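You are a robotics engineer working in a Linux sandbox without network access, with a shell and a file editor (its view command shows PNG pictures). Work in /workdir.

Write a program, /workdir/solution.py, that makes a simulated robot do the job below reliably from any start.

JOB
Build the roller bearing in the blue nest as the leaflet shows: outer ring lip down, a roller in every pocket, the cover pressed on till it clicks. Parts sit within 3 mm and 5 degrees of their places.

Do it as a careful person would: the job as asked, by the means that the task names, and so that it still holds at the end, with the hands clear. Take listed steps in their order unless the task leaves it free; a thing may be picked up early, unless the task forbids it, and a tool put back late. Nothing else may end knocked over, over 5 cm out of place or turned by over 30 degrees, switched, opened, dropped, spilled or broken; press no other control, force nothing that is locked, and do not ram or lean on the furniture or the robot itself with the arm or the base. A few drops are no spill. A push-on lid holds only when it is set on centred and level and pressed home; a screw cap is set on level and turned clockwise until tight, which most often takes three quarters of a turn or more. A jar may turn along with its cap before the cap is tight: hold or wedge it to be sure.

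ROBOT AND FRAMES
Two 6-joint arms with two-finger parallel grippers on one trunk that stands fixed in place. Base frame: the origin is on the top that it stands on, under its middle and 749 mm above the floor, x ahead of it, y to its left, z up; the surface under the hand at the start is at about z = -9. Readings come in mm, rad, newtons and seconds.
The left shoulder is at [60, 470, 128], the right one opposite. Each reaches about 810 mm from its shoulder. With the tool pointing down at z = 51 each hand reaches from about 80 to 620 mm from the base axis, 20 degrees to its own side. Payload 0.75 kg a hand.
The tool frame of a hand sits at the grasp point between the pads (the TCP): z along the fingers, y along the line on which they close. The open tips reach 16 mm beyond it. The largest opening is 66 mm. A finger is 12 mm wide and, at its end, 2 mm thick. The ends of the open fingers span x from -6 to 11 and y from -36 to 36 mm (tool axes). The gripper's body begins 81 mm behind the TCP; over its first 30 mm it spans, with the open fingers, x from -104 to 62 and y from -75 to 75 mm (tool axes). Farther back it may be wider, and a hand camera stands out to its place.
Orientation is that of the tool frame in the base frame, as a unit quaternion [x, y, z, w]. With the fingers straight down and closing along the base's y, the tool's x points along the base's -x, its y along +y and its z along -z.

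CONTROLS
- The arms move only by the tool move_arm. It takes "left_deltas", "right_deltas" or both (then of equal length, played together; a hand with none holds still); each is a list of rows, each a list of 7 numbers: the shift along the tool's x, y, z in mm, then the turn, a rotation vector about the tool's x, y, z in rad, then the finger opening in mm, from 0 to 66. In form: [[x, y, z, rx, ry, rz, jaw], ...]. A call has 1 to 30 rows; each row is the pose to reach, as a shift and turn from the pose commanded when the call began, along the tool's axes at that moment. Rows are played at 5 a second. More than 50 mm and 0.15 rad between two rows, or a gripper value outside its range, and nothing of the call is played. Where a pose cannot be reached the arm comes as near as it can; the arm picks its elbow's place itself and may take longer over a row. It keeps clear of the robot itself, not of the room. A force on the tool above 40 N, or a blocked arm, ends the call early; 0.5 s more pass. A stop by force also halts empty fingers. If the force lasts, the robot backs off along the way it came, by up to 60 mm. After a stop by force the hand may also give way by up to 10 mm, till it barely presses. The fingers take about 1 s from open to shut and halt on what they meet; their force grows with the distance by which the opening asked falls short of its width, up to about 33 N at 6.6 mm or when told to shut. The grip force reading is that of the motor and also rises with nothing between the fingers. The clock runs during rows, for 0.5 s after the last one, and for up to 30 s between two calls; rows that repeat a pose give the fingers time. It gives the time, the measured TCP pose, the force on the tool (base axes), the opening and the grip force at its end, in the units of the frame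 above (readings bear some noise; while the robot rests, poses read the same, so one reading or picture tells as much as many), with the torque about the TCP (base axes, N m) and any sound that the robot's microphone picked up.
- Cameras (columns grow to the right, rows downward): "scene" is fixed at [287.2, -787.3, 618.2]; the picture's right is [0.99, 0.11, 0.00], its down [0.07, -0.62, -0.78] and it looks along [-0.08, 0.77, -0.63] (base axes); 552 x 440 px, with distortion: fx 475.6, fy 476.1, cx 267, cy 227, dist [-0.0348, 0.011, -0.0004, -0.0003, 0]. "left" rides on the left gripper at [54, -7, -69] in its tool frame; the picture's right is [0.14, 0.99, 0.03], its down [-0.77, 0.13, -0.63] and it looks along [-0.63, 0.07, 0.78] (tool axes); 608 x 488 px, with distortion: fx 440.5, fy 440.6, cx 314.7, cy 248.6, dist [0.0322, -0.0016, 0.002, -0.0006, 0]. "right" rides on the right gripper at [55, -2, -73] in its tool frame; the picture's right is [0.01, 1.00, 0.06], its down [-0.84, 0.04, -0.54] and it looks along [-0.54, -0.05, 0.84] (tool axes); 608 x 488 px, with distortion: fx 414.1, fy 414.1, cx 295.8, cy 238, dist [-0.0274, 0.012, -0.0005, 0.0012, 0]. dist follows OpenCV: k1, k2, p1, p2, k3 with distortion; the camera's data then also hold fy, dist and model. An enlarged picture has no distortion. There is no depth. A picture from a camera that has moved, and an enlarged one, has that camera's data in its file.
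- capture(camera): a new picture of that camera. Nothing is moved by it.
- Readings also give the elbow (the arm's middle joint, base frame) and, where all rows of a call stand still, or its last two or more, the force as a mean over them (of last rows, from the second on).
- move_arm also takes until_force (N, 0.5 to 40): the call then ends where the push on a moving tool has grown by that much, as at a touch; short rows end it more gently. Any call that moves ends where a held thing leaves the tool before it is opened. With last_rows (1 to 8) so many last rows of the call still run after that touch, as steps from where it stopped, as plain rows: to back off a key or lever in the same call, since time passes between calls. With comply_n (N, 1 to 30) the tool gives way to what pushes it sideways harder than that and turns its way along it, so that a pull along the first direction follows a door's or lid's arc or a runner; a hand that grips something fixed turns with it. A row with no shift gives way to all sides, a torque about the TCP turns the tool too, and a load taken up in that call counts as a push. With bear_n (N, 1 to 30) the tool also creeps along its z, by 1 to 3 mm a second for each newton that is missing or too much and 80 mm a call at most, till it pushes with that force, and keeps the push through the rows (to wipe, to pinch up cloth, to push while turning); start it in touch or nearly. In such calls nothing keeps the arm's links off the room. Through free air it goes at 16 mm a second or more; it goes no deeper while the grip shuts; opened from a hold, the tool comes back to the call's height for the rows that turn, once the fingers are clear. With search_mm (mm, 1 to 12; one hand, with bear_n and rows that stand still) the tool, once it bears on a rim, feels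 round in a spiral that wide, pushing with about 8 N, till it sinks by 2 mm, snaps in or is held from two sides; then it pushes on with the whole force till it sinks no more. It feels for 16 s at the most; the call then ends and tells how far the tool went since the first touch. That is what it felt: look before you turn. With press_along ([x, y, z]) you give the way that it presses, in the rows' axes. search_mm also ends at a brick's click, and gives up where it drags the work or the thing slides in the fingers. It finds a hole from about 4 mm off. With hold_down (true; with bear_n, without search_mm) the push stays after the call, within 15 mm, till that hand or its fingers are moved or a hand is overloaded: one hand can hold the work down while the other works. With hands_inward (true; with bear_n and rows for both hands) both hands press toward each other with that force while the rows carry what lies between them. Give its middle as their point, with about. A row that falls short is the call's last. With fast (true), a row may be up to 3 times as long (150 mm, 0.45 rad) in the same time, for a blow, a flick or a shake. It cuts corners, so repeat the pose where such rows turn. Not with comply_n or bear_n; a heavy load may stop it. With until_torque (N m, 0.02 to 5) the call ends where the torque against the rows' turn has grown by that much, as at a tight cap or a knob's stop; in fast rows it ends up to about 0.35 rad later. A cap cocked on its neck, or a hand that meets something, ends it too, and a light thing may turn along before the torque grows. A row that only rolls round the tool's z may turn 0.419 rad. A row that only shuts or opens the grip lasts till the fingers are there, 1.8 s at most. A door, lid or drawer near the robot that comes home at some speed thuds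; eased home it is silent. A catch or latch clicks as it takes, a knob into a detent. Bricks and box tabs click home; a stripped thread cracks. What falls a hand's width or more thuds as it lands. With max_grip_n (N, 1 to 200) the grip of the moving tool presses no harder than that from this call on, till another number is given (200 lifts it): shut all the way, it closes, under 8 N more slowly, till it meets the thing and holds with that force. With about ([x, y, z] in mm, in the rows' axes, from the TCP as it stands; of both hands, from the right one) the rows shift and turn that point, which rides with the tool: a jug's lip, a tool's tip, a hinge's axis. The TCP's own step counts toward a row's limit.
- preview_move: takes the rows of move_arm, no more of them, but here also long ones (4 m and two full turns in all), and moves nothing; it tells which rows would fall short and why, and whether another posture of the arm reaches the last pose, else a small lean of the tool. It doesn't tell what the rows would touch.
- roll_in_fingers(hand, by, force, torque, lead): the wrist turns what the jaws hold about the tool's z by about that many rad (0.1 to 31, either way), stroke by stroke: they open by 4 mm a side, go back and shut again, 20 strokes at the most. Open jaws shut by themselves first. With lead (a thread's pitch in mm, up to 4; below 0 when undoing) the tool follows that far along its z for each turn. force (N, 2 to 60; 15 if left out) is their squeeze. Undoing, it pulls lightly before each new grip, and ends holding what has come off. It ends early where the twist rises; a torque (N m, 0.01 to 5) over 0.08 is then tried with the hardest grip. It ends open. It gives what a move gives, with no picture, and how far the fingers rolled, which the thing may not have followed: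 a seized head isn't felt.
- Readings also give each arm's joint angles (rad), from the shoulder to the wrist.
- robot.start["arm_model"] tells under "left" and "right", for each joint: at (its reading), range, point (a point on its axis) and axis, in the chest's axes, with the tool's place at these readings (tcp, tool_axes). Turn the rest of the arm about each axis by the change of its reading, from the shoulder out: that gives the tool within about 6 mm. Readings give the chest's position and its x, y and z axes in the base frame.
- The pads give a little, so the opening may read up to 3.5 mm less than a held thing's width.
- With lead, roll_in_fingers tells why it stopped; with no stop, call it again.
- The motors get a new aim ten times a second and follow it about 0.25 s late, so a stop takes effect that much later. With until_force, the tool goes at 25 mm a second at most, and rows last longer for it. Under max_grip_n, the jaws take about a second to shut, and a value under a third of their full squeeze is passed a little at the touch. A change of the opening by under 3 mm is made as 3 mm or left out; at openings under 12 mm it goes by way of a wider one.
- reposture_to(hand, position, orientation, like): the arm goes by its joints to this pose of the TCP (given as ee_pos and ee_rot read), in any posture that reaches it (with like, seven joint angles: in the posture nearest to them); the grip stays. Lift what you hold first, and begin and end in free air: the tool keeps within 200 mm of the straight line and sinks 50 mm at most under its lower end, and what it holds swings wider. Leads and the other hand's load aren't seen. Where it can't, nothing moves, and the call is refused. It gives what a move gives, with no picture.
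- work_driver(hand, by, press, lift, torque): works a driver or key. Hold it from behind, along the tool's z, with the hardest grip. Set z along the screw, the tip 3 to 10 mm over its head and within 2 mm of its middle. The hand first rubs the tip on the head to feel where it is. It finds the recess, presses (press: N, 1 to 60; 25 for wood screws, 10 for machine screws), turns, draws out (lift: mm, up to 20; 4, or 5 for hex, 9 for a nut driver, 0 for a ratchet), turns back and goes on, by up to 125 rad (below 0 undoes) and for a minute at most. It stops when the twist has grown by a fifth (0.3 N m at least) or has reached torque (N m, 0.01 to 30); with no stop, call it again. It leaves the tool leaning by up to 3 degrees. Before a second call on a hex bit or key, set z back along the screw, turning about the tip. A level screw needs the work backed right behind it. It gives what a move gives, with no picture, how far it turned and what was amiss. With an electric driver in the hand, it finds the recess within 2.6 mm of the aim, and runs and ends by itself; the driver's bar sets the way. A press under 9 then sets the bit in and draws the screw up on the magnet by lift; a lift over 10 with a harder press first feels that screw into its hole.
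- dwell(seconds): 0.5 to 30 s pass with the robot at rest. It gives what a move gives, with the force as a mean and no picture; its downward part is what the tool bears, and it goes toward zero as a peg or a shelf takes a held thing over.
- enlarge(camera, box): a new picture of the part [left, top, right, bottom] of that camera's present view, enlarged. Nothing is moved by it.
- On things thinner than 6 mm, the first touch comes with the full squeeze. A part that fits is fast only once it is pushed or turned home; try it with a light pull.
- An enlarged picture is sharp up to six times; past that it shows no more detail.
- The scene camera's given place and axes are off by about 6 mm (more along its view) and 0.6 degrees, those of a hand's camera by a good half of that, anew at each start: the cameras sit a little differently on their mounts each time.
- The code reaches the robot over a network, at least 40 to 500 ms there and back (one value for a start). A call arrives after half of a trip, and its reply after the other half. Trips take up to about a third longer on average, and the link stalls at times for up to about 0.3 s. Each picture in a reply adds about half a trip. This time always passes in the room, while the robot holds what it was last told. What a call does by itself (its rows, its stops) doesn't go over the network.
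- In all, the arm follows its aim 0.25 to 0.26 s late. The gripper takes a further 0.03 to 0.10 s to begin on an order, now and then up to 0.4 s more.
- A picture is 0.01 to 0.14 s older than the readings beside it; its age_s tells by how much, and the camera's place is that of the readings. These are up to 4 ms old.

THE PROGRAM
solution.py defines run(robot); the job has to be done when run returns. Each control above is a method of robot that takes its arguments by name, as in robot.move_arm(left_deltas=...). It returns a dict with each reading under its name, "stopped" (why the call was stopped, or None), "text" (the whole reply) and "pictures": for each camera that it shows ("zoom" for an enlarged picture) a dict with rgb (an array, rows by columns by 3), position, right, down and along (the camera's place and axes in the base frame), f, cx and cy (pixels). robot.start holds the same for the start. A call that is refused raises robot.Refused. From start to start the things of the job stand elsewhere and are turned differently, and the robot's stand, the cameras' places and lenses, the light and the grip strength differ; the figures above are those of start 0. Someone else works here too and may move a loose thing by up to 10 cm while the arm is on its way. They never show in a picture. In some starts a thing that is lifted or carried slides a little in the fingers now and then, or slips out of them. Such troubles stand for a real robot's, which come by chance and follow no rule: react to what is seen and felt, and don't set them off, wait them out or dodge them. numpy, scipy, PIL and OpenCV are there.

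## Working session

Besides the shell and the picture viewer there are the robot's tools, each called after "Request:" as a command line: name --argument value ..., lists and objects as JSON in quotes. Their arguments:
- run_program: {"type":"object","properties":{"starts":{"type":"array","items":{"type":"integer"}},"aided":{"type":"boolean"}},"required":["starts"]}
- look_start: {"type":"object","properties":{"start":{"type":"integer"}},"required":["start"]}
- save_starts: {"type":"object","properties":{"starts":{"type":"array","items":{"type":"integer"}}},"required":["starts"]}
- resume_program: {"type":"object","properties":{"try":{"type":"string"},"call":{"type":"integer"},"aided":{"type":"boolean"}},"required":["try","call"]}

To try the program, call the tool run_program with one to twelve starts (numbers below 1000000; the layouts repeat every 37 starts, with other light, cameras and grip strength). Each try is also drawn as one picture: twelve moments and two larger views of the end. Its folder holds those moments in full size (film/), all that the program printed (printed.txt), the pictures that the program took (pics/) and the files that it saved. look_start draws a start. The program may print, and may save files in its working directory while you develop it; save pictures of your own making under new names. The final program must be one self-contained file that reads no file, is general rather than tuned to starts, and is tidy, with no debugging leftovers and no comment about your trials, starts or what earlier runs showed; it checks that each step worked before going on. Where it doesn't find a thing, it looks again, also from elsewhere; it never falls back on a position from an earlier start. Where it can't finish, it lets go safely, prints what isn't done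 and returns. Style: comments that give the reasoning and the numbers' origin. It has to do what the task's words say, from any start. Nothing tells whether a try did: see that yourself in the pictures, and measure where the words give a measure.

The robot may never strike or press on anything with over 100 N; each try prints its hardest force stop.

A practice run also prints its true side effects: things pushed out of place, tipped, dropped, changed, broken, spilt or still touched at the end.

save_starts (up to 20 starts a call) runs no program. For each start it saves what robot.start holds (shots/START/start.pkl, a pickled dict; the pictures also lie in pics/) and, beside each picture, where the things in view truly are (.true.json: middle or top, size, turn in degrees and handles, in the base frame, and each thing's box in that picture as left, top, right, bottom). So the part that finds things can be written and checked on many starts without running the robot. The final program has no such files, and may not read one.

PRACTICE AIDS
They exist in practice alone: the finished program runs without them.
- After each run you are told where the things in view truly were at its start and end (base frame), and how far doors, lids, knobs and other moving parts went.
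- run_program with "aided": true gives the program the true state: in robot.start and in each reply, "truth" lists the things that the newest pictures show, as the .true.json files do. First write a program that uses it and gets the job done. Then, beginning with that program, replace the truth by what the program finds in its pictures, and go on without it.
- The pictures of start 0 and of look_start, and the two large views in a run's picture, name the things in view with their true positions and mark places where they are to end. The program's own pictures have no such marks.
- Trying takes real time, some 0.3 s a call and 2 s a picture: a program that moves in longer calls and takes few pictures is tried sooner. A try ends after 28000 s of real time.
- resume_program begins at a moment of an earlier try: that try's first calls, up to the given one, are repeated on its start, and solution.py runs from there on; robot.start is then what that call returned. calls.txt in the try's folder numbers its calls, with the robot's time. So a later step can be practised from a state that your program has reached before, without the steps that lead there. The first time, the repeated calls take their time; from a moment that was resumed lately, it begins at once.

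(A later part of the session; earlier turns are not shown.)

Request:
run_program --starts '[2,3,4,8,9,10,11,14,15,18]'

```text
start 2: the program ran to its end; ended at 738 s after 470 calls; force stops 0; side effects: none; picture: runs/023_start2/film.png
truly, at the start (base frame, mm): outer ring middle [84.0, 239.0, 13.0], turned -64.0 degrees; brass cage middle [401.0, 220.0, 11.0], turned 129.0 degrees; bearing roller middle [431.0, 6.0, 9.0], turned -119.0 degrees; bearing roller middle [447.0, -47.0, 9.0], turned -95.0 degrees; bearing roller middle [334.0, 174.0, 13.0], turned 46.0 degrees; bearing roller middle [346.0, -330.0, 9.0], turned -47.0 degrees; bearing roller middle [206.0, -19.0, 9.0], turned -44.0 degrees; bearing roller middle [403.0, 107.0, 9.0], turned -66.0 degrees; bearing roller middle [385.0, -8.0, 9.0], turned 44.0 degrees; bearing roller middle [181.0, -318.0, 9.0], turned -15.0 degrees; bearing roller middle [445.0, -188.0, 9.0], turned 127.0 degrees; bearing roller middle [201.0, -104.0, 9.0], turned -134.0 degrees; inner ring middle [370.0, 455.0, 13.0], turned -156.0 degrees; brass cage cover middle [421.0, 337.0, 12.0], turned 139.0 degrees; roller holder middle [310.0, -153.0, 5.0], turned -88.0 degrees; wooden rest middle [419.0, 342.0, 4.0], turned -62.0 degrees
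truly, at the end (base frame, mm): outer ring middle [290.0, 92.0, 24.0], turned -36.0 degrees; brass cage middle [290.0, 92.0, 22.0], turned 106.0 degrees; bearing roller middle [264.0, 113.0, 23.0], turned -118.0 degrees; bearing roller middle [279.0, 60.0, 23.0], turned -75.0 degrees; bearing roller middle [318.0, 111.0, 23.0], turned 50.0 degrees; bearing roller middle [262.0, 73.0, 23.0], turned -10.0 degrees; bearing roller middle [325.0, 91.0, 23.0], turned -20.0 degrees; bearing roller middle [302.0, 124.0, 23.0], turned -68.0 degrees; bearing roller middle [281.0, 124.0, 23.0], turned 69.0 degrees; bearing roller middle [257.0, 93.0, 23.0], turned -78.0 degrees; bearing roller middle [300.0, 59.0, 23.0], turned 163.0 degrees; bearing roller middle [318.0, 71.0, 23.0], turned -112.0 degrees; inner ring middle [291.0, 93.0, 24.0], turned 146.0 degrees; brass cage cover middle [290.0, 92.0, 37.0], turned 138.0 degrees; wooden rest middle [419.0, 342.0, 4.0], turned -62.0 degrees; roller holder middle [310.0, -153.0, 5.0], turned -88.0 degrees
The bearing is built.
fitted 14 click True circles 4 presses 0 stops 0

start 3: the program ran to its end; ended at 675 s after 419 calls; force stops 0; side effects: none; picture: runs/023_start3/film.png
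truly, at the start (base frame, mm): outer ring middle [255.0, 355.0, 11.0], turned 107.0 degrees; brass cage middle [406.0, 148.0, 8.0], turned -60.0 degrees; bearing roller middle [135.0, -91.0, 7.0], turned -141.0 degrees; bearing roller middle [338.0, -221.0, 7.0], turned 151.0 degrees; bearing roller middle [352.0, -271.0, 7.0], turned 6.0 degrees; bearing roller middle [63.0, -71.0, 7.0], turned 20.0 degrees; bearing roller middle [366.0, -343.0, 7.0], turned -110.0 degrees; bearing roller middle [324.0, -51.0, 7.0], turned -72.0 degrees; bearing roller middle [292.0, 30.0, 18.0], turned -60.0 degrees; bearing roller middle [102.0, -6.0, 7.0], turned -51.0 degrees; bearing roller middle [381.0, -29.0, 7.0], turned -110.0 degrees; inner ring middle [129.0, 248.0, 11.0], turned -106.0 degrees; brass cage cover middle [374.0, 244.0, 11.0], turned -58.0 degrees; wooden rest middle [376.0, 240.0, 2.0], turned -52.0 degrees; leaflet middle [575.0, 51.0, 129.0], turned -95.0 degrees; roller holder middle [238.0, -190.0, 3.0], turned -89.0 degrees
truly, at the end (base frame, mm): outer ring middle [230.0, 66.0, 22.0], turned 82.0 degrees; brass cage middle [230.0, 66.0, 20.0], turned -82.0 degrees; bearing roller middle [246.0, 96.0, 21.0], turned -121.0 degrees; bearing roller middle [199.0, 51.0, 21.0], turned -160.0 degrees; bearing roller middle [214.0, 36.0, 21.0], turned 28.0 degrees; bearing roller middle [197.0, 72.0, 21.0], turned -53.0 degrees; bearing roller middle [254.0, 41.0, 21.0], turned -61.0 degrees; bearing roller middle [264.0, 60.0, 21.0], turned -52.0 degrees; bearing roller middle [261.0, 81.0, 21.0], turned -77.0 degrees; bearing roller middle [206.0, 91.0, 21.0], turned -177.0 degrees; bearing roller middle [226.0, 99.0, 21.0], turned 15.0 degrees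; bearing roller middle [235.0, 32.0, 21.0], turned -101.0 degrees; inner ring middle [231.0, 65.0, 22.0], turned -97.0 degrees; brass cage cover middle [230.0, 66.0, 35.0], turned -97.0 degrees; wooden rest middle [377.0, 240.0, 2.0], turned -53.0 degrees; roller holder middle [238.0, -190.0, 3.0], turned -89.0 degrees
The bearing is built.
fitted 14 click True circles 3 presses 0 stops 0

start 4: the program ran to its end; ended at 694 s after 438 calls; force stops 0; side effects: none; picture: runs/023_start4/film.png
truly, at the start (base frame, mm): outer ring middle [207.0, 107.0, 14.0], turned 78.0 degrees; brass cage middle [121.0, 266.0, 12.0], turned 95.0 degrees; bearing roller middle [173.0, 0.0, 10.0], turned -143.0 degrees; bearing roller middle [149.0, -364.0, 10.0], turned 83.0 degrees; bearing roller middle [180.0, -327.0, 10.0], turned 123.0 degrees; bearing roller middle [377.0, -23.0, 10.0], turned 112.0 degrees; bearing roller middle [400.0, -300.0, 10.0], turned -100.0 degrees; bearing roller middle [122.0, -126.0, 10.0], turned 94.0 degrees; bearing roller middle [389.0, -338.0, 10.0], turned 122.0 degrees; bearing roller middle [374.0, -169.0, 10.0], turned 123.0 degrees; bearing roller middle [392.0, -418.0, 10.0], turned 111.0 degrees; bearing roller middle [29.0, -183.0, 10.0], turned -108.0 degrees; inner ring middle [366.0, 52.0, 14.0], turned 116.0 degrees; brass cage cover middle [525.0, 156.0, 13.0], turned 107.0 degrees; leaflet middle [580.0, -254.0, 142.0], turned -105.0 degrees; roller holder middle [245.0, -302.0, 6.0], turned -92.0 degrees
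truly, at the end (base frame, mm): outer ring middle [271.0, -68.0, 26.0], turned 117.0 degrees; brass cage middle [271.0, -68.0, 23.0], turned 124.0 degrees; bearing roller middle [238.0, -77.0, 25.0], turned 156.0 degrees; bearing roller middle [250.0, -96.0, 25.0], turned 176.0 degrees; bearing roller middle [292.0, -41.0, 25.0], turned -70.0 degrees; bearing roller middle [304.0, -59.0, 25.0], turned 149.0 degrees; inner ring middle [272.0, -69.0, 26.0], turned 112.0 degrees; brass cage cover middle [271.0, -68.0, 39.0], turned 97.0 degrees; roller holder middle [245.0, -302.0, 6.0], turned -92.0 degrees; leaflet middle [580.0, -254.0, 142.0], turned -105.0 degrees; wooden rest middle [529.0, 160.0, 5.0], turned -59.0 degrees
The bearing is built.
fitted 14 click True circles 2 presses 0 stops 0

start 8: the program ran to its end; ended at 806 s after 429 calls; force stops 0; side effects: none; picture: runs/023_start8/film.png
truly, at the start (base frame, mm): outer ring middle [384.0, 25.0, 14.0], turned 18.0 degrees; brass cage middle [205.0, 442.0, 12.0], turned 47.0 degrees; bearing roller middle [330.0, 199.0, 11.0], turned -156.0 degrees; bearing roller middle [285.0, -79.0, 11.0], turned 62.0 degrees; bearing roller middle [355.0, -154.0, 11.0], turned 21.0 degrees; bearing roller middle [457.0, -20.0, 11.0], turned -57.0 degrees; bearing roller middle [447.0, -271.0, 11.0], turned -19.0 degrees; bearing roller middle [24.0, -117.0, 11.0], turned 126.0 degrees; bearing roller middle [267.0, -365.0, 11.0], turned 97.0 degrees; bearing roller middle [115.0, -28.0, 11.0], turned 145.0 degrees; bearing roller middle [204.0, -90.0, 11.0], turned -23.0 degrees; bearing roller middle [130.0, -139.0, 11.0], turned 76.0 degrees; inner ring middle [207.0, 162.0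, 14.0], turned -17.0 degrees; brass cage cover middle [348.0, 308.0, 13.0], turned -57.0 degrees; roller holder middle [266.0, -227.0, 7.0], turned -85.0 degrees; wooden rest middle [346.0, 309.0, 5.0], turned -67.0 degrees
truly, at the end (base frame, mm): outer ring middle [247.0, 23.0, 25.0], turned -60.0 degrees; brass cage middle [247.0, 23.0, 23.0], turned 67.0 degrees; bearing roller middle [222.0, 45.0, 25.0], turned 174.0 degrees; bearing roller middle [276.0, 40.0, 25.0], turned 64.0 degrees; bearing roller middle [214.0, 26.0, 25.0], turned 48.0 degrees; bearing roller middle [273.0, 1.0, 25.0], turned -35.0 degrees; bearing roller middle [255.0, -11.0, 25.0], turned 19.0 degrees; bearing roller middle [261.0, 53.0, 25.0], turned 144.0 degrees; bearing roller middle [281.0, 20.0, 25.0], turned 150.0 degrees; bearing roller middle [240.0, 55.0, 25.0], turned 135.0 degrees; bearing roller middle [234.0, -9.0, 25.0], turned -39.0 degrees; bearing roller middle [218.0, 5.0, 25.0], turned 52.0 degrees; inner ring middle [247.0, 22.0, 25.0], turned -26.0 degrees; brass cage cover middle [247.0, 23.0, 38.0], turned -34.0 degrees; wooden rest middle [346.0, 309.0, 5.0], turned -66.0 degrees; roller holder middle [266.0, -227.0, 7.0], turned -85.0 degrees
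The bearing is built.
fitted 14 click True circles 1 presses 0 stops 0
 56 the roller is not where it was seen

start 9: the program ran to its end; ended at 790 s after 468 calls; force stops 0; side effects: none; picture: runs/023_start9/film.png
truly, at the start (base frame, mm): outer ring middle [436.0, -16.0, 6.0], turned 14.0 degrees; brass cage middle [127.0, 149.0, 4.0], turned -78.0 degrees; bearing roller middle [420.0, 112.0, 2.0], turned 68.0 degrees; bearing roller middle [341.0, -47.0, 14.0], turned -134.0 degrees; bearing roller middle [471.0, -114.0, 2.0], turned -12.0 degrees; bearing roller middle [392.0, -164.0, 2.0], turned -109.0 degrees; bearing roller middle [401.0, -246.0, 2.0], turned 118.0 degrees; bearing roller middle [395.0, -317.0, 2.0], turned 14.0 degrees; bearing roller middle [378.0, -101.0, 2.0], turned -23.0 degrees; bearing roller middle [242.0, 55.0, 14.0], turned 72.0 degrees; bearing roller middle [189.0, -477.0, 2.0], turned -44.0 degrees; bearing roller middle [191.0, -63.0, 2.0], turned 44.0 degrees; inner ring middle [326.0, 188.0, 6.0], turned -30.0 degrees; brass cage cover middle [354.0, 335.0, 5.0], turned 78.0 degrees; wooden rest middle [355.0, 337.0, -3.0], turned -124.0 degrees; roller holder middle [282.0, -257.0, -2.0], turned -96.0 degrees
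truly, at the end (base frame, mm): outer ring middle [288.0, 0.0, 18.0], turned -18.0 degrees; brass cage middle [287.0, 0.0, 16.0], turned 0.0 degrees; bearing roller middle [276.0, -33.0, 17.0], turned -160.0 degrees; bearing roller middle [315.0, -21.0, 17.0], turned -5.0 degrees; bearing roller middle [316.0, 20.0, 17.0], turned -80.0 degrees; bearing roller middle [298.0, 33.0, 17.0], turned 149.0 degrees; bearing roller middle [253.0, -1.0, 17.0], turned 59.0 degrees; bearing roller middle [259.0, 20.0, 17.0], turned 65.0 degrees; bearing roller middle [259.0, -21.0, 17.0], turned 133.0 degrees; bearing roller middle [298.0, -34.0, 17.0], turned 43.0 degrees; inner ring middle [288.0, 0.0, 18.0], turned -48.0 degrees; brass cage cover middle [287.0, 0.0, 31.0], turned 20.0 degrees; wooden rest middle [354.0, 337.0, -3.0], turned -126.0 degrees; roller holder middle [282.0, -257.0, -2.0], turned -96.0 degrees
The bearing is built.
fitted 14 click True circles 6 presses 0 stops 0

start 10: the program ran to its end; ended at 725 s after 428 calls; force stops 0; side effects: none; picture: runs/023_start10/film.png
truly, at the start (base frame, mm): outer ring middle [189.0, 228.0, 9.0], turned -90.0 degrees; brass cage middle [421.0, 193.0, 7.0], turned 46.0 degrees; bearing roller middle [424.0, -189.0, 5.0], turned 104.0 degrees; bearing roller middle [467.0, 77.0, 5.0], turned -166.0 degrees; bearing roller middle [290.0, -39.0, 5.0], turned -144.0 degrees; bearing roller middle [383.0, -114.0, 5.0], turned -42.0 degrees; bearing roller middle [404.0, 38.0, 5.0], turned -128.0 degrees; bearing roller middle [388.0, -385.0, 5.0], turned -70.0 degrees; bearing roller middle [493.0, -284.0, 5.0], turned -124.0 degrees; bearing roller middle [192.0, -337.0, 5.0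], turned 59.0 degrees; bearing roller middle [204.0, -157.0, 5.0], turned -83.0 degrees; inner ring middle [147.0, 355.0, 9.0], turned 72.0 degrees; brass cage cover middle [448.0, 325.0, 7.0], turned 89.0 degrees; roller holder middle [301.0, -207.0, 1.0], turned -89.0 degrees; wooden rest middle [450.0, 325.0, -1.0], turned -94.0 degrees; leaflet middle [627.0, 22.0, 135.0], turned -82.0 degrees
truly, at the end (base frame, mm): outer ring middle [284.0, 43.0, 21.0], turned -87.0 degrees; brass cage middle [285.0, 43.0, 18.0], turned 8.0 degrees; bearing roller middle [279.0, 8.0, 20.0], turned 116.0 degrees; bearing roller middle [253.0, 60.0, 20.0], turned 171.0 degrees; bearing roller middle [300.0, 11.0, 20.0], turned -163.0 degrees; bearing roller middle [259.0, 18.0, 20.0], turned -39.0 degrees; bearing roller middle [291.0, 78.0, 20.0], turned -39.0 degrees; bearing roller middle [269.0, 75.0, 20.0], turned -143.0 degrees; bearing roller middle [249.0, 38.0, 20.0], turned -21.0 degrees; bearing roller middle [316.0, 27.0, 20.0], turned -82.0 degrees; bearing roller middle [310.0, 68.0, 20.0], turned -8.0 degrees; bearing roller middle [319.0, 48.0, 20.0], turned -85.0 degrees; inner ring middle [284.0, 43.0, 21.0], turned -31.0 degrees; brass cage cover middle [285.0, 43.0, 34.0], turned 134.0 degrees; wooden rest middle [449.0, 325.0, -1.0], turned -95.0 degrees; roller holder middle [301.0, -207.0, 1.0], turned -89.0 degrees
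The bearing is built.
fitted 14 click True circles 0 presses 0 stops 0

start 11: the program ran to its end; ended at 742 s after 482 calls; force stops 0; side effects: none; picture: runs/023_start11/film.png
truly, at the start (base frame, mm): outer ring middle [225.0, 304.0, 9.0], turned 38.0 degrees; brass cage middle [205.0, 139.0, 6.0], turned 119.0 degrees; bearing roller middle [270.0, 49.0, 5.0], turned -152.0 degrees; bearing roller middle [166.0, -70.0, 5.0], turned 106.0 degrees; bearing roller middle [428.0, -175.0, 5.0], turned -70.0 degrees; bearing roller middle [383.0, -340.0, 5.0], turned 70.0 degrees; bearing roller middle [408.0, -218.0, 5.0], turned 28.0 degrees; bearing roller middle [466.0, -246.0, 5.0], turned -125.0 degrees; bearing roller middle [321.0, -461.0, 5.0], turned 32.0 degrees; bearing roller middle [304.0, -65.0, 16.0], turned -43.0 degrees; bearing roller middle [206.0, -261.0, 5.0], turned 0.0 degrees; bearing roller middle [233.0, -481.0, 5.0], turned -53.0 degrees; inner ring middle [434.0, 8.0, 9.0], turned 39.0 degrees; brass cage cover middle [379.0, 272.0, 8.0], turned -104.0 degrees; wooden rest middle [374.0, 274.0, -1.0], turned -96.0 degrees; roller holder middle [278.0, -309.0, 1.0], turned -91.0 degrees
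truly, at the end (base frame, mm): outer ring middle [271.0, -59.0, 20.0], turned -16.0 degrees; brass cage middle [271.0, -59.0, 18.0], turned 116.0 degrees; bearing roller middle [237.0, -64.0, 19.0], turned -58.0 degrees; bearing roller middle [246.0, -83.0, 19.0], turned 104.0 degrees; bearing roller middle [307.0, -54.0, 19.0], turned -101.0 degrees; bearing roller middle [297.0, -34.0, 19.0], turned 5.0 degrees; inner ring middle [272.0, -58.0, 20.0], turned 20.0 degrees; brass cage cover middle [271.0, -59.0, 34.0], turned -36.0 degrees; roller holder middle [278.0, -309.0, 1.0], turned -91.0 degrees; wooden rest middle [374.0, 274.0, -1.0], turned -97.0 degrees
The bearing is built.
fitted 14 click True circles 1 presses 0 stops 0
 66 the roller is not where it was seen

start 14: the program ran to its end; ended at 738 s after 439 calls; force stops 0; side effects: none; picture: runs/023_start14/film.png
truly, at the start (base frame, mm): outer ring middle [139.0, 70.0, 8.0], turned -86.0 degrees; brass cage middle [90.0, 244.0, 6.0], turned 35.0 degrees; bearing roller middle [302.0, -95.0, 5.0], turned 25.0 degrees; bearing roller middle [277.0, 19.0, 16.0], turned 68.0 degrees; bearing roller middle [139.0, -262.0, 5.0], turned -80.0 degrees; bearing roller middle [417.0, -136.0, 5.0], turned -25.0 degrees; bearing roller middle [454.0, -182.0, 5.0], turned -108.0 degrees; bearing roller middle [343.0, -79.0, 8.0], turned -152.0 degrees; bearing roller middle [234.0, -32.0, 16.0], turned -1.0 degrees; bearing roller middle [123.0, -193.0, 5.0], turned 16.0 degrees; bearing roller middle [233.0, -101.0, 5.0], turned -79.0 degrees; bearing roller middle [324.0, -427.0, 5.0], turned 10.0 degrees; inner ring middle [474.0, 42.0, 8.0], turned -120.0 degrees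; brass cage cover middle [355.0, 200.0, 9.0], turned -141.0 degrees; roller holder middle [290.0, -256.0, 1.0], turned -80.0 degrees; wooden rest middle [357.0, 202.0, 0.0], turned -134.0 degrees
truly, at the end (base frame, mm): outer ring middle [297.0, 1.0, 20.0], turned -15.0 degrees; brass cage middle [297.0, 1.0, 17.0], turned 54.0 degrees; bearing roller middle [277.0, -25.0, 19.0], turned 88.0 degrees; bearing roller middle [329.0, -9.0, 19.0], turned -78.0 degrees; bearing roller middle [265.0, -9.0, 19.0], turned -76.0 degrees; bearing roller middle [317.0, 28.0, 19.0], turned -139.0 degrees; bearing roller middle [297.0, -32.0, 19.0], turned 15.0 degrees; bearing roller middle [329.0, 12.0, 19.0], turned -96.0 degrees; inner ring middle [297.0, 2.0, 20.0], turned -134.0 degrees; brass cage cover middle [297.0, 1.0, 32.0], turned -64.0 degrees; roller holder middle [290.0, -256.0, 1.0], turned -80.0 degrees; wooden rest middle [357.0, 201.0, 0.0], turned -134.0 degrees
The bearing is built.
fitted 14 click True circles 1 presses 0 stops 0
 50 the roller is not where it was seen

start 15: the program ran to its end; ended at 713 s after 429 calls; force stops 0; side effects: none; picture: runs/023_start15/film.png
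truly, at the start (base frame, mm): outer ring middle [452.0, 201.0, 12.0], turned -32.0 degrees; brass cage middle [181.0, 180.0, 10.0], turned 14.0 degrees; bearing roller middle [450.0, -332.0, 8.0], turned 63.0 degrees; bearing roller middle [457.0, -179.0, 8.0], turned 4.0 degrees; bearing roller middle [443.0, -398.0, 8.0], turned -175.0 degrees; bearing roller middle [469.0, 55.0, 8.0], turned -11.0 degrees; bearing roller middle [487.0, -15.0, 8.0], turned -83.0 degrees; bearing roller middle [470.0, -57.0, 8.0], turned 14.0 degrees; bearing roller middle [397.0, 77.0, 8.0], turned 146.0 degrees; bearing roller middle [417.0, -22.0, 8.0], turned 115.0 degrees; inner ring middle [323.0, 240.0, 12.0], turned 15.0 degrees; brass cage cover middle [357.0, 381.0, 10.0], turned -58.0 degrees; roller holder middle [298.0, -208.0, 4.0], turned -88.0 degrees; leaflet middle [636.0, 38.0, 132.0], turned -88.0 degrees; wooden rest middle [355.0, 384.0, 2.0], turned -51.0 degrees
truly, at the end (base frame, mm): outer ring middle [286.0, 35.0, 23.0], turned -77.0 degrees; brass cage middle [286.0, 35.0, 21.0], turned 45.0 degrees; bearing roller middle [252.0, 30.0, 22.0], turned 111.0 degrees; bearing roller middle [310.0, 59.0, 22.0], turned 29.0 degrees; bearing roller middle [262.0, 11.0, 22.0], turned -124.0 degrees; bearing roller middle [271.0, 66.0, 22.0], turned -30.0 degrees; bearing roller middle [317.0, 19.0, 22.0], turned -60.0 degrees; bearing roller middle [281.0, 1.0, 22.0], turned 26.0 degrees; bearing roller middle [255.0, 51.0, 22.0], turned 137.0 degrees; bearing roller middle [320.0, 40.0, 22.0], turned -78.0 degrees; bearing roller middle [302.0, 4.0, 22.0], turned 124.0 degrees; bearing roller middle [292.0, 69.0, 22.0], turned 173.0 degrees; inner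 ring middle [286.0, 36.0, 23.0], turned 6.0 degrees; brass cage cover middle [286.0, 35.0, 36.0], turned -40.0 degrees; wooden rest middle [354.0, 384.0, 2.0], turned -52.0 degrees; roller holder middle [298.0, -208.0, 4.0], turned -88.0 degrees
The bearing is built.
fitted 14 click True circles 3 presses 1 stops 0

start 18: the program ran to its end; ended at 748 s after 455 calls; force stops 0; side effects: none; picture: runs/023_start18/film.png
truly, at the start (base frame, mm): outer ring middle [76.0, 168.0, 9.0], turned 115.0 degrees; brass cage middle [474.0, 244.0, 7.0], turned 98.0 degrees; bearing roller middle [359.0, 9.0, 5.0], turned 126.0 degrees; bearing roller middle [371.0, 68.0, 5.0], turned 32.0 degrees; bearing roller middle [354.0, -45.0, 5.0], turned 36.0 degrees; bearing roller middle [277.0, -362.0, 5.0], turned 46.0 degrees; bearing roller middle [437.0, -210.0, 5.0], turned -77.0 degrees; bearing roller middle [91.0, 61.0, 5.0], turned -147.0 degrees; bearing roller middle [66.0, -160.0, 5.0], turned 99.0 degrees; bearing roller middle [344.0, -111.0, 5.0], turned -13.0 degrees; bearing roller middle [118.0, -210.0, 5.0], turned -174.0 degrees; bearing roller middle [131.0, -55.0, 5.0], turned 93.0 degrees; inner ring middle [197.0, 335.0, 9.0], turned 136.0 degrees; brass cage cover middle [362.0, 261.0, 7.0], turned 110.0 degrees; roller holder middle [272.0, -210.0, 1.0], turned -85.0 degrees; wooden rest middle [363.0, 265.0, -1.0], turned -89.0 degrees
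truly, at the end (base frame, mm): outer ring middle [242.0, 38.0, 20.0], turned 129.0 degrees; brass cage middle [241.0, 38.0, 18.0], turned 65.0 degrees; bearing roller middle [235.0, 72.0, 20.0], turned 117.0 degrees; bearing roller middle [216.0, 61.0, 20.0], turned 8.0 degrees; bearing roller middle [227.0, 6.0, 20.0], turned 56.0 degrees; bearing roller middle [211.0, 20.0, 20.0], turned 83.0 degrees; bearing roller middle [272.0, 55.0, 20.0], turned -47.0 degrees; bearing roller middle [207.0, 42.0, 20.0], turned -165.0 degrees; bearing roller middle [248.0, 3.0, 20.0], turned 75.0 degrees; bearing roller middle [277.0, 34.0, 20.0], turned 12.0 degrees; bearing roller middle [268.0, 14.0, 20.0], turned -176.0 degrees; bearing roller middle [256.0, 70.0, 20.0], turned 131.0 degrees; inner ring middle [242.0, 38.0, 20.0], turned 116.0 degrees; brass cage cover middle [241.0, 38.0, 34.0], turned 133.0 degrees; wooden rest middle [363.0, 265.0, -1.0], turned -88.0 degrees; roller holder middle [272.0, -210.0, 1.0], turned -85.0 degrees
The bearing is built.
fitted 14 click True circles 2 presses 0 stops 0
 65 the roller is not where it was seen
```

View /workdir/runs/023_start18/film.png

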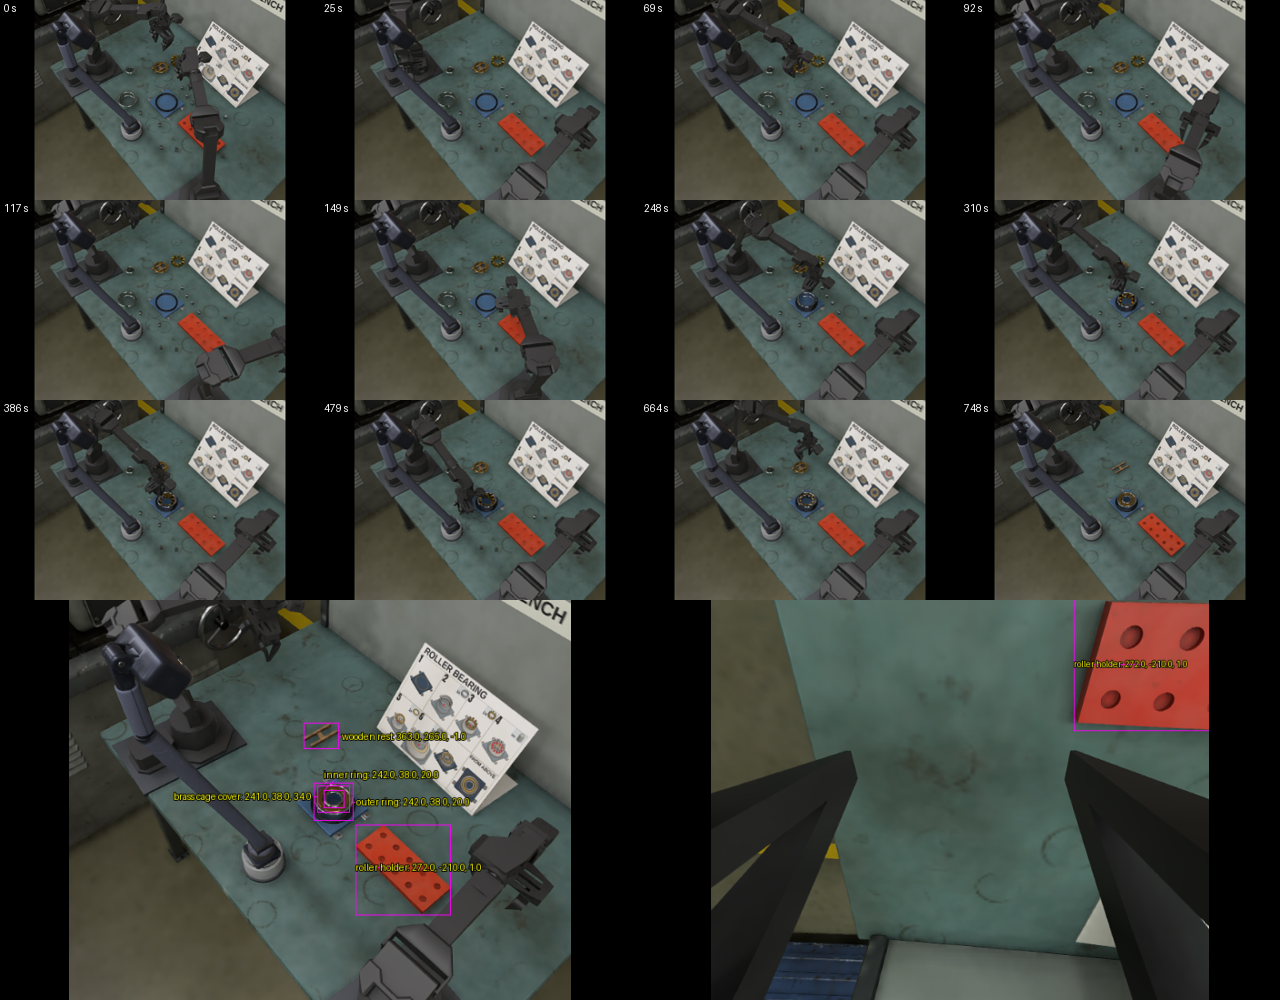

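Request:
run_program --starts '[19,21,23,25,26,27,29,30,32,36]'

```text
start 19: the program ran to its end; ended at 699 s after 436 calls; force stops 0; side effects: none; picture: runs/024_start19/film.png
truly, at the start (base frame, mm): outer ring middle [268.0, 236.0, 11.0], turned -78.0 degrees; brass cage middle [307.0, 479.0, 8.0], turned -10.0 degrees; bearing roller middle [230.0, 98.0, 7.0], turned -138.0 degrees; bearing roller middle [428.0, -240.0, 7.0], turned -116.0 degrees; bearing roller middle [408.0, -84.0, 7.0], turned -70.0 degrees; bearing roller middle [143.0, -138.0, 7.0], turned 61.0 degrees; bearing roller middle [164.0, -7.0, 7.0], turned -166.0 degrees; bearing roller middle [406.0, 191.0, 7.0], turned 98.0 degrees; bearing roller middle [468.0, 140.0, 7.0], turned -145.0 degrees; bearing roller middle [250.0, -10.0, 11.0], turned -77.0 degrees; bearing roller middle [448.0, 61.0, 7.0], turned 100.0 degrees; bearing roller middle [457.0, -66.0, 7.0], turned -66.0 degrees; inner ring middle [474.0, 252.0, 11.0], turned 168.0 degrees; brass cage cover middle [480.0, 376.0, 8.0], turned 96.0 degrees; roller holder middle [303.0, -178.0, 3.0], turned -93.0 degrees; wooden rest middle [481.0, 379.0, 1.0], turned -102.0 degrees
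truly, at the end (base frame, mm): outer ring middle [306.0, 72.0, 23.0], turned -79.0 degrees; brass cage middle [306.0, 71.0, 20.0], turned -63.0 degrees; bearing roller middle [341.0, 77.0, 22.0], turned 169.0 degrees; bearing roller middle [322.0, 39.0, 22.0], turned -79.0 degrees; bearing roller middle [281.0, 46.0, 22.0], turned -55.0 degrees; bearing roller middle [271.0, 65.0, 22.0], turned 51.0 degrees; bearing roller middle [338.0, 55.0, 22.0], turned -160.0 degrees; bearing roller middle [311.0, 107.0, 22.0], turned 85.0 degrees; bearing roller middle [274.0, 88.0, 22.0], turned -166.0 degrees; bearing roller middle [331.0, 97.0, 22.0], turned -56.0 degrees; bearing roller middle [300.0, 36.0, 22.0], turned -49.0 degrees; inner ring middle [307.0, 71.0, 23.0], turned 142.0 degrees; brass cage cover middle [306.0, 71.0, 36.0], turned 151.0 degrees; wooden rest middle [480.0, 379.0, 1.0], turned -102.0 degrees; roller holder middle [303.0, -178.0, 3.0], turned -93.0 degrees
The bearing is built.
fitted 14 click True circles 2 presses 0 stops 0

start 21: the program ran to its end; ended at 695 s after 430 calls; force stops 0; side effects: none; picture: runs/024_start21/film.png
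truly, at the start (base frame, mm): outer ring middle [205.0, 235.0, 10.0], turned 94.0 degrees; brass cage middle [185.0, 67.0, 8.0], turned -30.0 degrees; bearing roller middle [263.0, -509.0, 6.0], turned 129.0 degrees; bearing roller middle [97.0, -117.0, 6.0], turned -65.0 degrees; bearing roller middle [423.0, -228.0, 6.0], turned -158.0 degrees; bearing roller middle [359.0, -164.0, 6.0], turned 52.0 degrees; bearing roller middle [446.0, -30.0, 6.0], turned 61.0 degrees; bearing roller middle [379.0, -278.0, 6.0], turned 179.0 degrees; bearing roller middle [175.0, -94.0, 6.0], turned 139.0 degrees; bearing roller middle [496.0, -454.0, 6.0], turned -111.0 degrees; bearing roller middle [459.0, -342.0, 6.0], turned -114.0 degrees; inner ring middle [351.0, 88.0, 10.0], turned -7.0 degrees; brass cage cover middle [468.0, 210.0, 9.0], turned -117.0 degrees; roller holder middle [292.0, -304.0, 2.0], turned -49.0 degrees; wooden rest middle [472.0, 210.0, 0.0], turned -131.0 degrees; leaflet middle [641.0, -145.0, 127.0], turned -97.0 degrees
truly, at the end (base frame, mm): outer ring middle [306.0, -51.0, 22.0], turned 113.0 degrees; brass cage middle [305.0, -51.0, 19.0], turned -73.0 degrees; bearing roller middle [270.0, -51.0, 21.0], turned -86.0 degrees; bearing roller middle [276.0, -71.0, 21.0], turned 83.0 degrees; bearing roller middle [317.0, -18.0, 21.0], turned -158.0 degrees; bearing roller middle [294.0, -84.0, 21.0], turned -5.0 degrees; bearing roller middle [335.0, -31.0, 21.0], turned -72.0 degrees; inner ring middle [306.0, -51.0, 22.0], turned -14.0 degrees; brass cage cover middle [305.0, -51.0, 35.0], turned 158.0 degrees; roller holder middle [292.0, -304.0, 2.0], turned -49.0 degrees; wooden rest middle [471.0, 210.0, 0.0], turned -131.0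 degrees
The bearing is built.
fitted 14 click True circles 2 presses 0 stops 0

start 23: the program ran to its end; ended at 871 s after 502 calls; force stops 0; side effects: none; picture: runs/024_start23/film.png
truly, at the start (base frame, mm): outer ring middle [369.0, 414.0, 13.0], turned -103.0 degrees; brass cage middle [124.0, 164.0, 11.0], turned -149.0 degrees; bearing roller middle [285.0, 43.0, 21.0], turned -113.0 degrees; bearing roller middle [179.0, -188.0, 9.0], turned -23.0 degrees; bearing roller middle [371.0, -232.0, 9.0], turned 126.0 degrees; bearing roller middle [119.0, -224.0, 9.0], turned -139.0 degrees; bearing roller middle [153.0, 51.0, 9.0], turned -11.0 degrees; bearing roller middle [339.0, 101.0, 21.0], turned -131.0 degrees; bearing roller middle [220.0, 16.0, 21.0], turned 105.0 degrees; bearing roller middle [435.0, -141.0, 9.0], turned -69.0 degrees; inner ring middle [441.0, -2.0, 13.0], turned -81.0 degrees; brass cage cover middle [474.0, 252.0, 13.0], turned 75.0 degrees; wooden rest middle [475.0, 251.0, 4.0], turned -102.0 degrees; roller holder middle [268.0, -194.0, 6.0], turned -97.0 degrees; leaflet middle [609.0, -67.0, 127.0], turned -97.0 degrees
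truly, at the end (base frame, mm): outer ring middle [287.0, 60.0, 24.0], turned -146.0 degrees; brass cage middle [288.0, 59.0, 22.0], turned -129.0 degrees; bearing roller middle [266.0, 33.0, 24.0], turned 126.0 degrees; bearing roller middle [254.0, 51.0, 24.0], turned 155.0 degrees; bearing roller middle [321.0, 68.0, 24.0], turned -146.0 degrees; bearing roller middle [309.0, 86.0, 24.0], turned 13.0 degrees; inner ring middle [287.0, 59.0, 24.0], turned -91.0 degrees; brass cage cover middle [288.0, 59.0, 37.0], turned 115.0 degrees; roller holder middle [268.0, -194.0, 6.0], turned -97.0 degrees; wooden rest middle [475.0, 250.0, 4.0], turned -103.0 degrees
The bearing is built.
fitted 14 click True circles 5 presses 0 stops 0

start 25: the program ran to its end; ended at 767 s after 492 calls; force stops 0; side effects: none; picture: runs/024_start25/film.png
truly, at the start (base frame, mm): outer ring middle [199.0, 352.0, 10.0], turned -42.0 degrees; brass cage middle [252.0, 141.0, 7.0], turned -154.0 degrees; bearing roller middle [319.0, 2.0, 17.0], turned -154.0 degrees; bearing roller middle [173.0, -12.0, 6.0], turned 12.0 degrees; bearing roller middle [202.0, -428.0, 6.0], turned -138.0 degrees; bearing roller middle [181.0, -105.0, 6.0], turned 158.0 degrees; bearing roller middle [280.0, -113.0, 6.0], turned -142.0 degrees; bearing roller middle [408.0, -140.0, 6.0], turned 110.0 degrees; bearing roller middle [425.0, 60.0, 6.0], turned 12.0 degrees; bearing roller middle [467.0, -135.0, 6.0], turned 115.0 degrees; bearing roller middle [116.0, -215.0, 6.0], turned -39.0 degrees; bearing roller middle [181.0, -57.0, 6.0], turned -57.0 degrees; inner ring middle [441.0, -47.0, 10.0], turned 163.0 degrees; brass cage cover middle [496.0, 265.0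, 8.0], turned 93.0 degrees; roller holder middle [333.0, -251.0, 2.0], turned -88.0 degrees; leaflet middle [629.0, -136.0, 137.0], turned -85.0 degrees
truly, at the end (base frame, mm): outer ring middle [313.0, -2.0, 21.0], turned -4.0 degrees; brass cage middle [313.0, -2.0, 19.0], turned -147.0 degrees; bearing roller middle [304.0, 31.0, 20.0], turned -133.0 degrees; bearing roller middle [286.0, 19.0, 20.0], turned 45.0 degrees; bearing roller middle [339.0, -23.0, 20.0], turned 135.0 degrees; bearing roller middle [342.0, 17.0, 20.0], turned -138.0 degrees; bearing roller middle [347.0, -3.0, 20.0], turned 117.0 degrees; bearing roller middle [325.0, 30.0, 20.0], turned -4.0 degrees; bearing roller middle [279.0, -1.0, 20.0], turned 147.0 degrees; bearing roller middle [322.0, -35.0, 20.0], turned -56.0 degrees; bearing roller middle [284.0, -21.0, 20.0], turned -55.0 degrees; inner ring middle [313.0, -2.0, 21.0], turned 168.0 degrees; brass cage cover middle [313.0, -2.0, 34.0], turned 103.0 degrees; roller holder middle [333.0, -251.0, 2.0], turned -88.0 degrees
The bearing is built.
fitted 14 click True circles 4 presses 2 stops 0

start 26: the program ran to its end; ended at 930 s after 582 calls; force stops 0; side effects: none; picture: runs/024_start26/film.png
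truly, at the start (base frame, mm): outer ring middle [391.0, 425.0, 9.0], turned -105.0 degrees; brass cage middle [356.0, 210.0, 7.0], turned -78.0 degrees; bearing roller middle [267.0, 52.0, 17.0], turned -122.0 degrees; bearing roller middle [106.0, -172.0, 5.0], turned -73.0 degrees; bearing roller middle [410.0, -83.0, 5.0], turned 134.0 degrees; bearing roller middle [31.0, -250.0, 5.0], turned -46.0 degrees; bearing roller middle [148.0, -218.0, 5.0], turned -42.0 degrees; bearing roller middle [392.0, 29.0, 5.0], turned -108.0 degrees; bearing roller middle [373.0, -185.0, 5.0], turned 100.0 degrees; bearing roller middle [165.0, 89.0, 5.0], turned 101.0 degrees; bearing roller middle [106.0, 32.0, 5.0], turned 29.0 degrees; bearing roller middle [176.0, -93.0, 5.0], turned -56.0 degrees; inner ring middle [128.0, 262.0, 9.0], turned -27.0 degrees; brass cage cover middle [530.0, 319.0, 8.0], turned -119.0 degrees; roller holder middle [262.0, -174.0, 2.0], turned -96.0 degrees; leaflet middle [573.0, -26.0, 127.0], turned -95.0 degrees
truly, at the end (base frame, mm): outer ring middle [281.0, 70.0, 21.0], turned -165.0 degrees; brass cage middle [282.0, 70.0, 18.0], turned -92.0 degrees; bearing roller middle [281.0, 36.0, 20.0], turned -78.0 degrees; bearing roller middle [315.0, 80.0, 20.0], turned 114.0 degrees; bearing roller middle [315.0, 59.0, 20.0], turned -75.0 degrees; bearing roller middle [249.0, 61.0, 20.0], turned -57.0 degrees; bearing roller middle [283.0, 105.0, 20.0], turned -119.0 degrees; bearing roller middle [302.0, 41.0, 20.0], turned 127.0 degrees; bearing roller middle [303.0, 97.0, 20.0], turned 129.0 degrees; bearing roller middle [249.0, 82.0, 20.0], turned -17.0 degrees; bearing roller middle [261.0, 43.0, 20.0], turned -50.0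 degrees; inner ring middle [282.0, 70.0, 21.0], turned -16.0 degrees; brass cage cover middle [282.0, 70.0, 34.0], turned 122.0 degrees; roller holder middle [262.0, -174.0, 2.0], turned -96.0 degrees; wooden rest middle [527.0, 316.0, 0.0], turned -127.0 degrees
The bearing is built.
fitted 14 click True circles 3 presses 0 stops 0
 63 the roller slipped out of the fingers
133 the fingers did not close on the roller

start 27: the program ran to its end; ended at 730 s after 434 calls; force stops 0; side effects: none; picture: runs/024_start27/film.png
truly, at the start (base frame, mm): outer ring middle [401.0, 156.0, 9.0], turned -98.0 degrees; brass cage middle [157.0, 339.0, 7.0], turned 43.0 degrees; bearing roller middle [163.0, 133.0, 5.0], turned -49.0 degrees; bearing roller middle [156.0, -263.0, 5.0], turned 56.0 degrees; bearing roller middle [447.0, -39.0, 5.0], turned 53.0 degrees; bearing roller middle [367.0, -84.0, 5.0], turned 51.0 degrees; bearing roller middle [407.0, -167.0, 5.0], turned -111.0 degrees; bearing roller middle [346.0, -125.0, 5.0], turned -43.0 degrees; bearing roller middle [351.0, -200.0, 5.0], turned 142.0 degrees; bearing roller middle [65.0, -58.0, 5.0], turned 21.0 degrees; bearing roller middle [319.0, -388.0, 5.0], turned 153.0 degrees; inner ring middle [385.0, 23.0, 9.0], turned -90.0 degrees; brass cage cover middle [324.0, 313.0, 8.0], turned -68.0 degrees; leaflet middle [595.0, 19.0, 125.0], turned -97.0 degrees; roller holder middle [262.0, -222.0, 1.0], turned -90.0 degrees; wooden rest middle [328.0, 315.0, 0.0], turned -70.0 degrees
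truly, at the end (base frame, mm): outer ring middle [253.0, 28.0, 20.0], turned -117.0 degrees; brass cage middle [253.0, 28.0, 18.0], turned -14.0 degrees; bearing roller middle [284.0, 41.0, 19.0], turned 45.0 degrees; bearing roller middle [220.0, 15.0, 19.0], turned 95.0 degrees; bearing roller middle [219.0, 37.0, 19.0], turned -140.0 degrees; bearing roller middle [234.0, -1.0, 19.0], turned 53.0 degrees; bearing roller middle [230.0, 55.0, 19.0], turned -79.0 degrees; bearing roller middle [275.0, 2.0, 19.0], turned -43.0 degrees; bearing roller middle [255.0, -7.0, 19.0], turned 168.0 degrees; bearing roller middle [286.0, 20.0, 19.0], turned -10.0 degrees; bearing roller middle [271.0, 57.0, 19.0], turned -154.0 degrees; inner ring middle [252.0, 28.0, 20.0], turned -102.0 degrees; brass cage cover middle [253.0, 28.0, 33.0], turned -82.0 degrees; wooden rest middle [327.0, 315.0, 0.0], turned -70.0 degrees; roller holder middle [262.0, -222.0, 1.0], turned -90.0 degrees
The bearing is built.
fitted 14 click True circles 3 presses 1 stops 0

start 29: the program ran to its end; ended at 831 s after 560 calls; force stops 0; side effects: none; picture: runs/024_start29/film.png
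truly, at the start (base frame, mm): outer ring middle [99.0, 272.0, 6.0], turned 141.0 degrees; brass cage middle [351.0, 436.0, 4.0], turned -158.0 degrees; bearing roller middle [421.0, -5.0, 2.0], turned 164.0 degrees; bearing roller middle [401.0, -107.0, 2.0], turned -87.0 degrees; bearing roller middle [192.0, 75.0, 2.0], turned 44.0 degrees; bearing roller middle [264.0, 71.0, 14.0], turned 143.0 degrees; bearing roller middle [408.0, -52.0, 2.0], turned -149.0 degrees; bearing roller middle [251.0, 269.0, 2.0], turned 160.0 degrees; bearing roller middle [289.0, 94.0, 14.0], turned -109.0 degrees; bearing roller middle [204.0, -305.0, 2.0], turned 52.0 degrees; bearing roller middle [385.0, 218.0, 2.0], turned 9.0 degrees; bearing roller middle [204.0, 35.0, 2.0], turned 77.0 degrees; inner ring middle [453.0, 203.0, 6.0], turned 92.0 degrees; brass cage cover middle [518.0, 356.0, 6.0], turned 74.0 degrees; roller holder middle [323.0, -135.0, -1.0], turned -67.0 degrees; leaflet middle [558.0, -52.0, 121.0], turned -87.0 degrees
truly, at the end (base frame, mm): outer ring middle [304.0, 125.0, 17.0], turned 152.0 degrees; brass cage middle [304.0, 125.0, 15.0], turned 170.0 degrees; bearing roller middle [335.0, 140.0, 17.0], turned 168.0 degrees; bearing roller middle [328.0, 100.0, 17.0], turned -58.0 degrees; bearing roller middle [299.0, 159.0, 17.0], turned 81.0 degrees; bearing roller middle [338.0, 119.0, 17.0], turned -151.0 degrees; bearing roller middle [270.0, 131.0, 17.0], turned 158.0 degrees; bearing roller middle [309.0, 91.0, 17.0], turned -8.0 degrees; bearing roller middle [288.0, 95.0, 17.0], turned 90.0 degrees; bearing roller middle [273.0, 110.0, 17.0], turned 10.0 degrees; bearing roller middle [320.0, 155.0, 17.0], turned 96.0 degrees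; inner ring middle [304.0, 125.0, 17.0], turned 118.0 degrees; brass cage cover middle [304.0, 125.0, 30.0], turned -41.0 degrees; wooden rest middle [520.0, 355.0, -2.0], turned -109.0 degrees; roller holder middle [323.0, -135.0, -1.0], turned -67.0 degrees
The bearing is built.
fitted 14 click True circles 2 presses 1 stops 0
 60 the roller slipped out of the fingers
 88 the roller is not where it was seen
102 the roller slipped out of the fingers

start 30: the program ran to its end; ended at 704 s after 433 calls; force stops 0; side effects: none; picture: runs/024_start30/film.png
truly, at the start (base frame, mm): outer ring middle [340.0, 168.0, 11.0], turned 82.0 degrees; brass cage middle [155.0, 339.0, 9.0], turned -92.0 degrees; bearing roller middle [385.0, -319.0, 7.0], turned -110.0 degrees; bearing roller middle [359.0, -111.0, 7.0], turned -166.0 degrees; bearing roller middle [383.0, -169.0, 7.0], turned 7.0 degrees; bearing roller middle [371.0, -39.0, 7.0], turned 125.0 degrees; bearing roller middle [157.0, -28.0, 7.0], turned 5.0 degrees; bearing roller middle [383.0, 59.0, 7.0], turned -65.0 degrees; bearing roller middle [377.0, -424.0, 7.0], turned 95.0 degrees; bearing roller middle [132.0, -200.0, 7.0], turned -116.0 degrees; bearing roller middle [246.0, -266.0, 7.0], turned -42.0 degrees; bearing roller middle [363.0, 7.0, 7.0], turned -120.0 degrees; inner ring middle [165.0, -87.0, 11.0], turned 167.0 degrees; brass cage cover middle [295.0, 309.0, 10.0], turned 84.0 degrees; leaflet middle [570.0, -12.0, 119.0], turned -81.0 degrees; roller holder middle [301.0, -261.0, 3.0], turned -87.0 degrees
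truly, at the end (base frame, mm): outer ring middle [268.0, -10.0, 23.0], turned 104.0 degrees; brass cage middle [268.0, -10.0, 20.0], turned 157.0 degrees; bearing roller middle [234.0, -18.0, 22.0], turned -72.0 degrees; bearing roller middle [265.0, -45.0, 22.0], turned -148.0 degrees; bearing roller middle [245.0, -36.0, 22.0], turned 32.0 degrees; bearing roller middle [300.0, -23.0, 22.0], turned 145.0 degrees; bearing roller middle [250.0, 20.0, 22.0], turned 24.0 degrees; bearing roller middle [271.0, 25.0, 22.0], turned -71.0 degrees; bearing roller middle [286.0, -40.0, 22.0], turned 152.0 degrees; bearing roller middle [236.0, 4.0, 22.0], turned -124.0 degrees; bearing roller middle [302.0, -2.0, 22.0], turned 29.0 degrees; bearing roller middle [291.0, 17.0, 22.0], turned -122.0 degrees; inner ring middle [268.0, -10.0, 23.0], turned 165.0 degrees; brass cage cover middle [268.0, -10.0, 36.0], turned 55.0 degrees; wooden rest middle [298.0, 305.0, 2.0], turned -101.0 degrees; roller holder middle [301.0, -262.0, 3.0], turned -87.0 degrees
The bearing is built.
fitted 14 click True circles 2 presses 1 stops 0

start 32: the program ran to its end; ended at 730 s after 434 calls; force stops 0; side effects: none; picture: runs/024_start32/film.png
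truly, at the start (base frame, mm): outer ring middle [203.0, 186.0, 11.0], turned -76.0 degrees; brass cage middle [224.0, 295.0, 9.0], turned -69.0 degrees; bearing roller middle [115.0, -37.0, 7.0], turned 65.0 degrees; bearing roller middle [446.0, -370.0, 7.0], turned 120.0 degrees; bearing roller middle [108.0, -135.0, 7.0], turned -18.0 degrees; bearing roller middle [421.0, -146.0, 7.0], turned 152.0 degrees; bearing roller middle [198.0, -139.0, 7.0], turned -53.0 degrees; bearing roller middle [388.0, -181.0, 7.0], turned 89.0 degrees; bearing roller middle [401.0, 96.0, 7.0], turned -114.0 degrees; bearing roller middle [438.0, 49.0, 7.0], turned -74.0 degrees; bearing roller middle [437.0, -38.0, 7.0], turned 35.0 degrees; inner ring middle [411.0, 159.0, 11.0], turned -64.0 degrees; brass cage cover middle [363.0, 339.0, 11.0], turned -116.0 degrees; roller holder middle [315.0, -204.0, 3.0], turned -85.0 degrees; wooden rest middle [366.0, 342.0, 2.0], turned -88.0 degrees; leaflet middle [632.0, 40.0, 135.0], turned -93.0 degrees
truly, at the end (base frame, mm): outer ring middle [282.0, 43.0, 23.0], turned -61.0 degrees; brass cage middle [282.0, 43.0, 21.0], turned -79.0 degrees; bearing roller middle [251.0, 26.0, 22.0], turned -171.0 degrees; bearing roller middle [298.0, 75.0, 22.0], turned 153.0 degrees; bearing roller middle [289.0, 8.0, 22.0], turned 169.0 degrees; bearing roller middle [318.0, 38.0, 22.0], turned -42.0 degrees; bearing roller middle [308.0, 18.0, 22.0], turned 166.0 degrees; bearing roller middle [314.0, 61.0, 22.0], turned -57.0 degrees; bearing roller middle [267.0, 11.0, 22.0], turned 107.0 degrees; bearing roller middle [276.0, 78.0, 22.0], turned -122.0 degrees; bearing roller middle [257.0, 68.0, 22.0], turned -82.0 degrees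; bearing roller middle [247.0, 48.0, 22.0], turned 51.0 degrees; inner ring middle [282.0, 42.0, 23.0], turned -87.0 degrees; brass cage cover middle [282.0, 43.0, 37.0], turned -105.0 degrees; wooden rest middle [366.0, 342.0, 2.0], turned -87.0 degrees; roller holder middle [315.0, -204.0, 3.0], turned -85.0 degrees
The bearing is built.
fitted 14 click True circles 2 presses 0 stops 0
 50 the outer ring is not where it was seen

start 36: the program ran to its end; ended at 754 s after 463 calls; force stops 0; side effects: none; picture: runs/024_start36/film.png
truly, at the start (base frame, mm): outer ring middle [190.0, 185.0, 8.0], turned -77.0 degrees; brass cage middle [132.0, 321.0, 6.0], turned 128.0 degrees; bearing roller middle [478.0, -207.0, 4.0], turned -52.0 degrees; bearing roller middle [475.0, -67.0, 4.0], turned -58.0 degrees; bearing roller middle [433.0, -45.0, 4.0], turned -162.0 degrees; bearing roller middle [283.0, -7.0, 16.0], turned -139.0 degrees; bearing roller middle [310.0, -191.0, 4.0], turned 32.0 degrees; bearing roller middle [371.0, 9.0, 4.0], turned -59.0 degrees; bearing roller middle [472.0, -343.0, 4.0], turned -136.0 degrees; bearing roller middle [210.0, 1.0, 16.0], turned -125.0 degrees; bearing roller middle [538.0, -397.0, 4.0], turned -26.0 degrees; bearing roller middle [81.0, -236.0, 4.0], turned 52.0 degrees; inner ring middle [427.0, 40.0, 8.0], turned 84.0 degrees; brass cage cover middle [316.0, 205.0, 7.0], turned 62.0 degrees; wooden rest middle [313.0, 206.0, -1.0], turned -115.0 degrees; roller holder middle [308.0, -319.0, 0.0], turned -85.0 degrees
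truly, at the end (base frame, mm): outer ring middle [275.0, -27.0, 20.0], turned -58.0 degrees; brass cage middle [275.0, -27.0, 18.0], turned 176.0 degrees; bearing roller middle [240.0, -24.0, 19.0], turned -33.0 degrees; bearing roller middle [306.0, -8.0, 19.0], turned -164.0 degrees; bearing roller middle [245.0, -46.0, 19.0], turned -83.0 degrees; bearing roller middle [288.0, 5.0, 19.0], turned -137.0 degrees; bearing roller middle [311.0, -30.0, 19.0], turned 6.0 degrees; inner ring middle [275.0, -27.0, 20.0], turned 73.0 degrees; brass cage cover middle [275.0, -27.0, 34.0], turned 135.0 degrees; roller holder middle [308.0, -319.0, 0.0], turned -85.0 degrees; wooden rest middle [313.0, 207.0, -1.0], turned -117.0 degrees
The bearing is built.
fitted 14 click True circles 5 presses 0 stops 0
 87 the roller slipped out of the fingers
```

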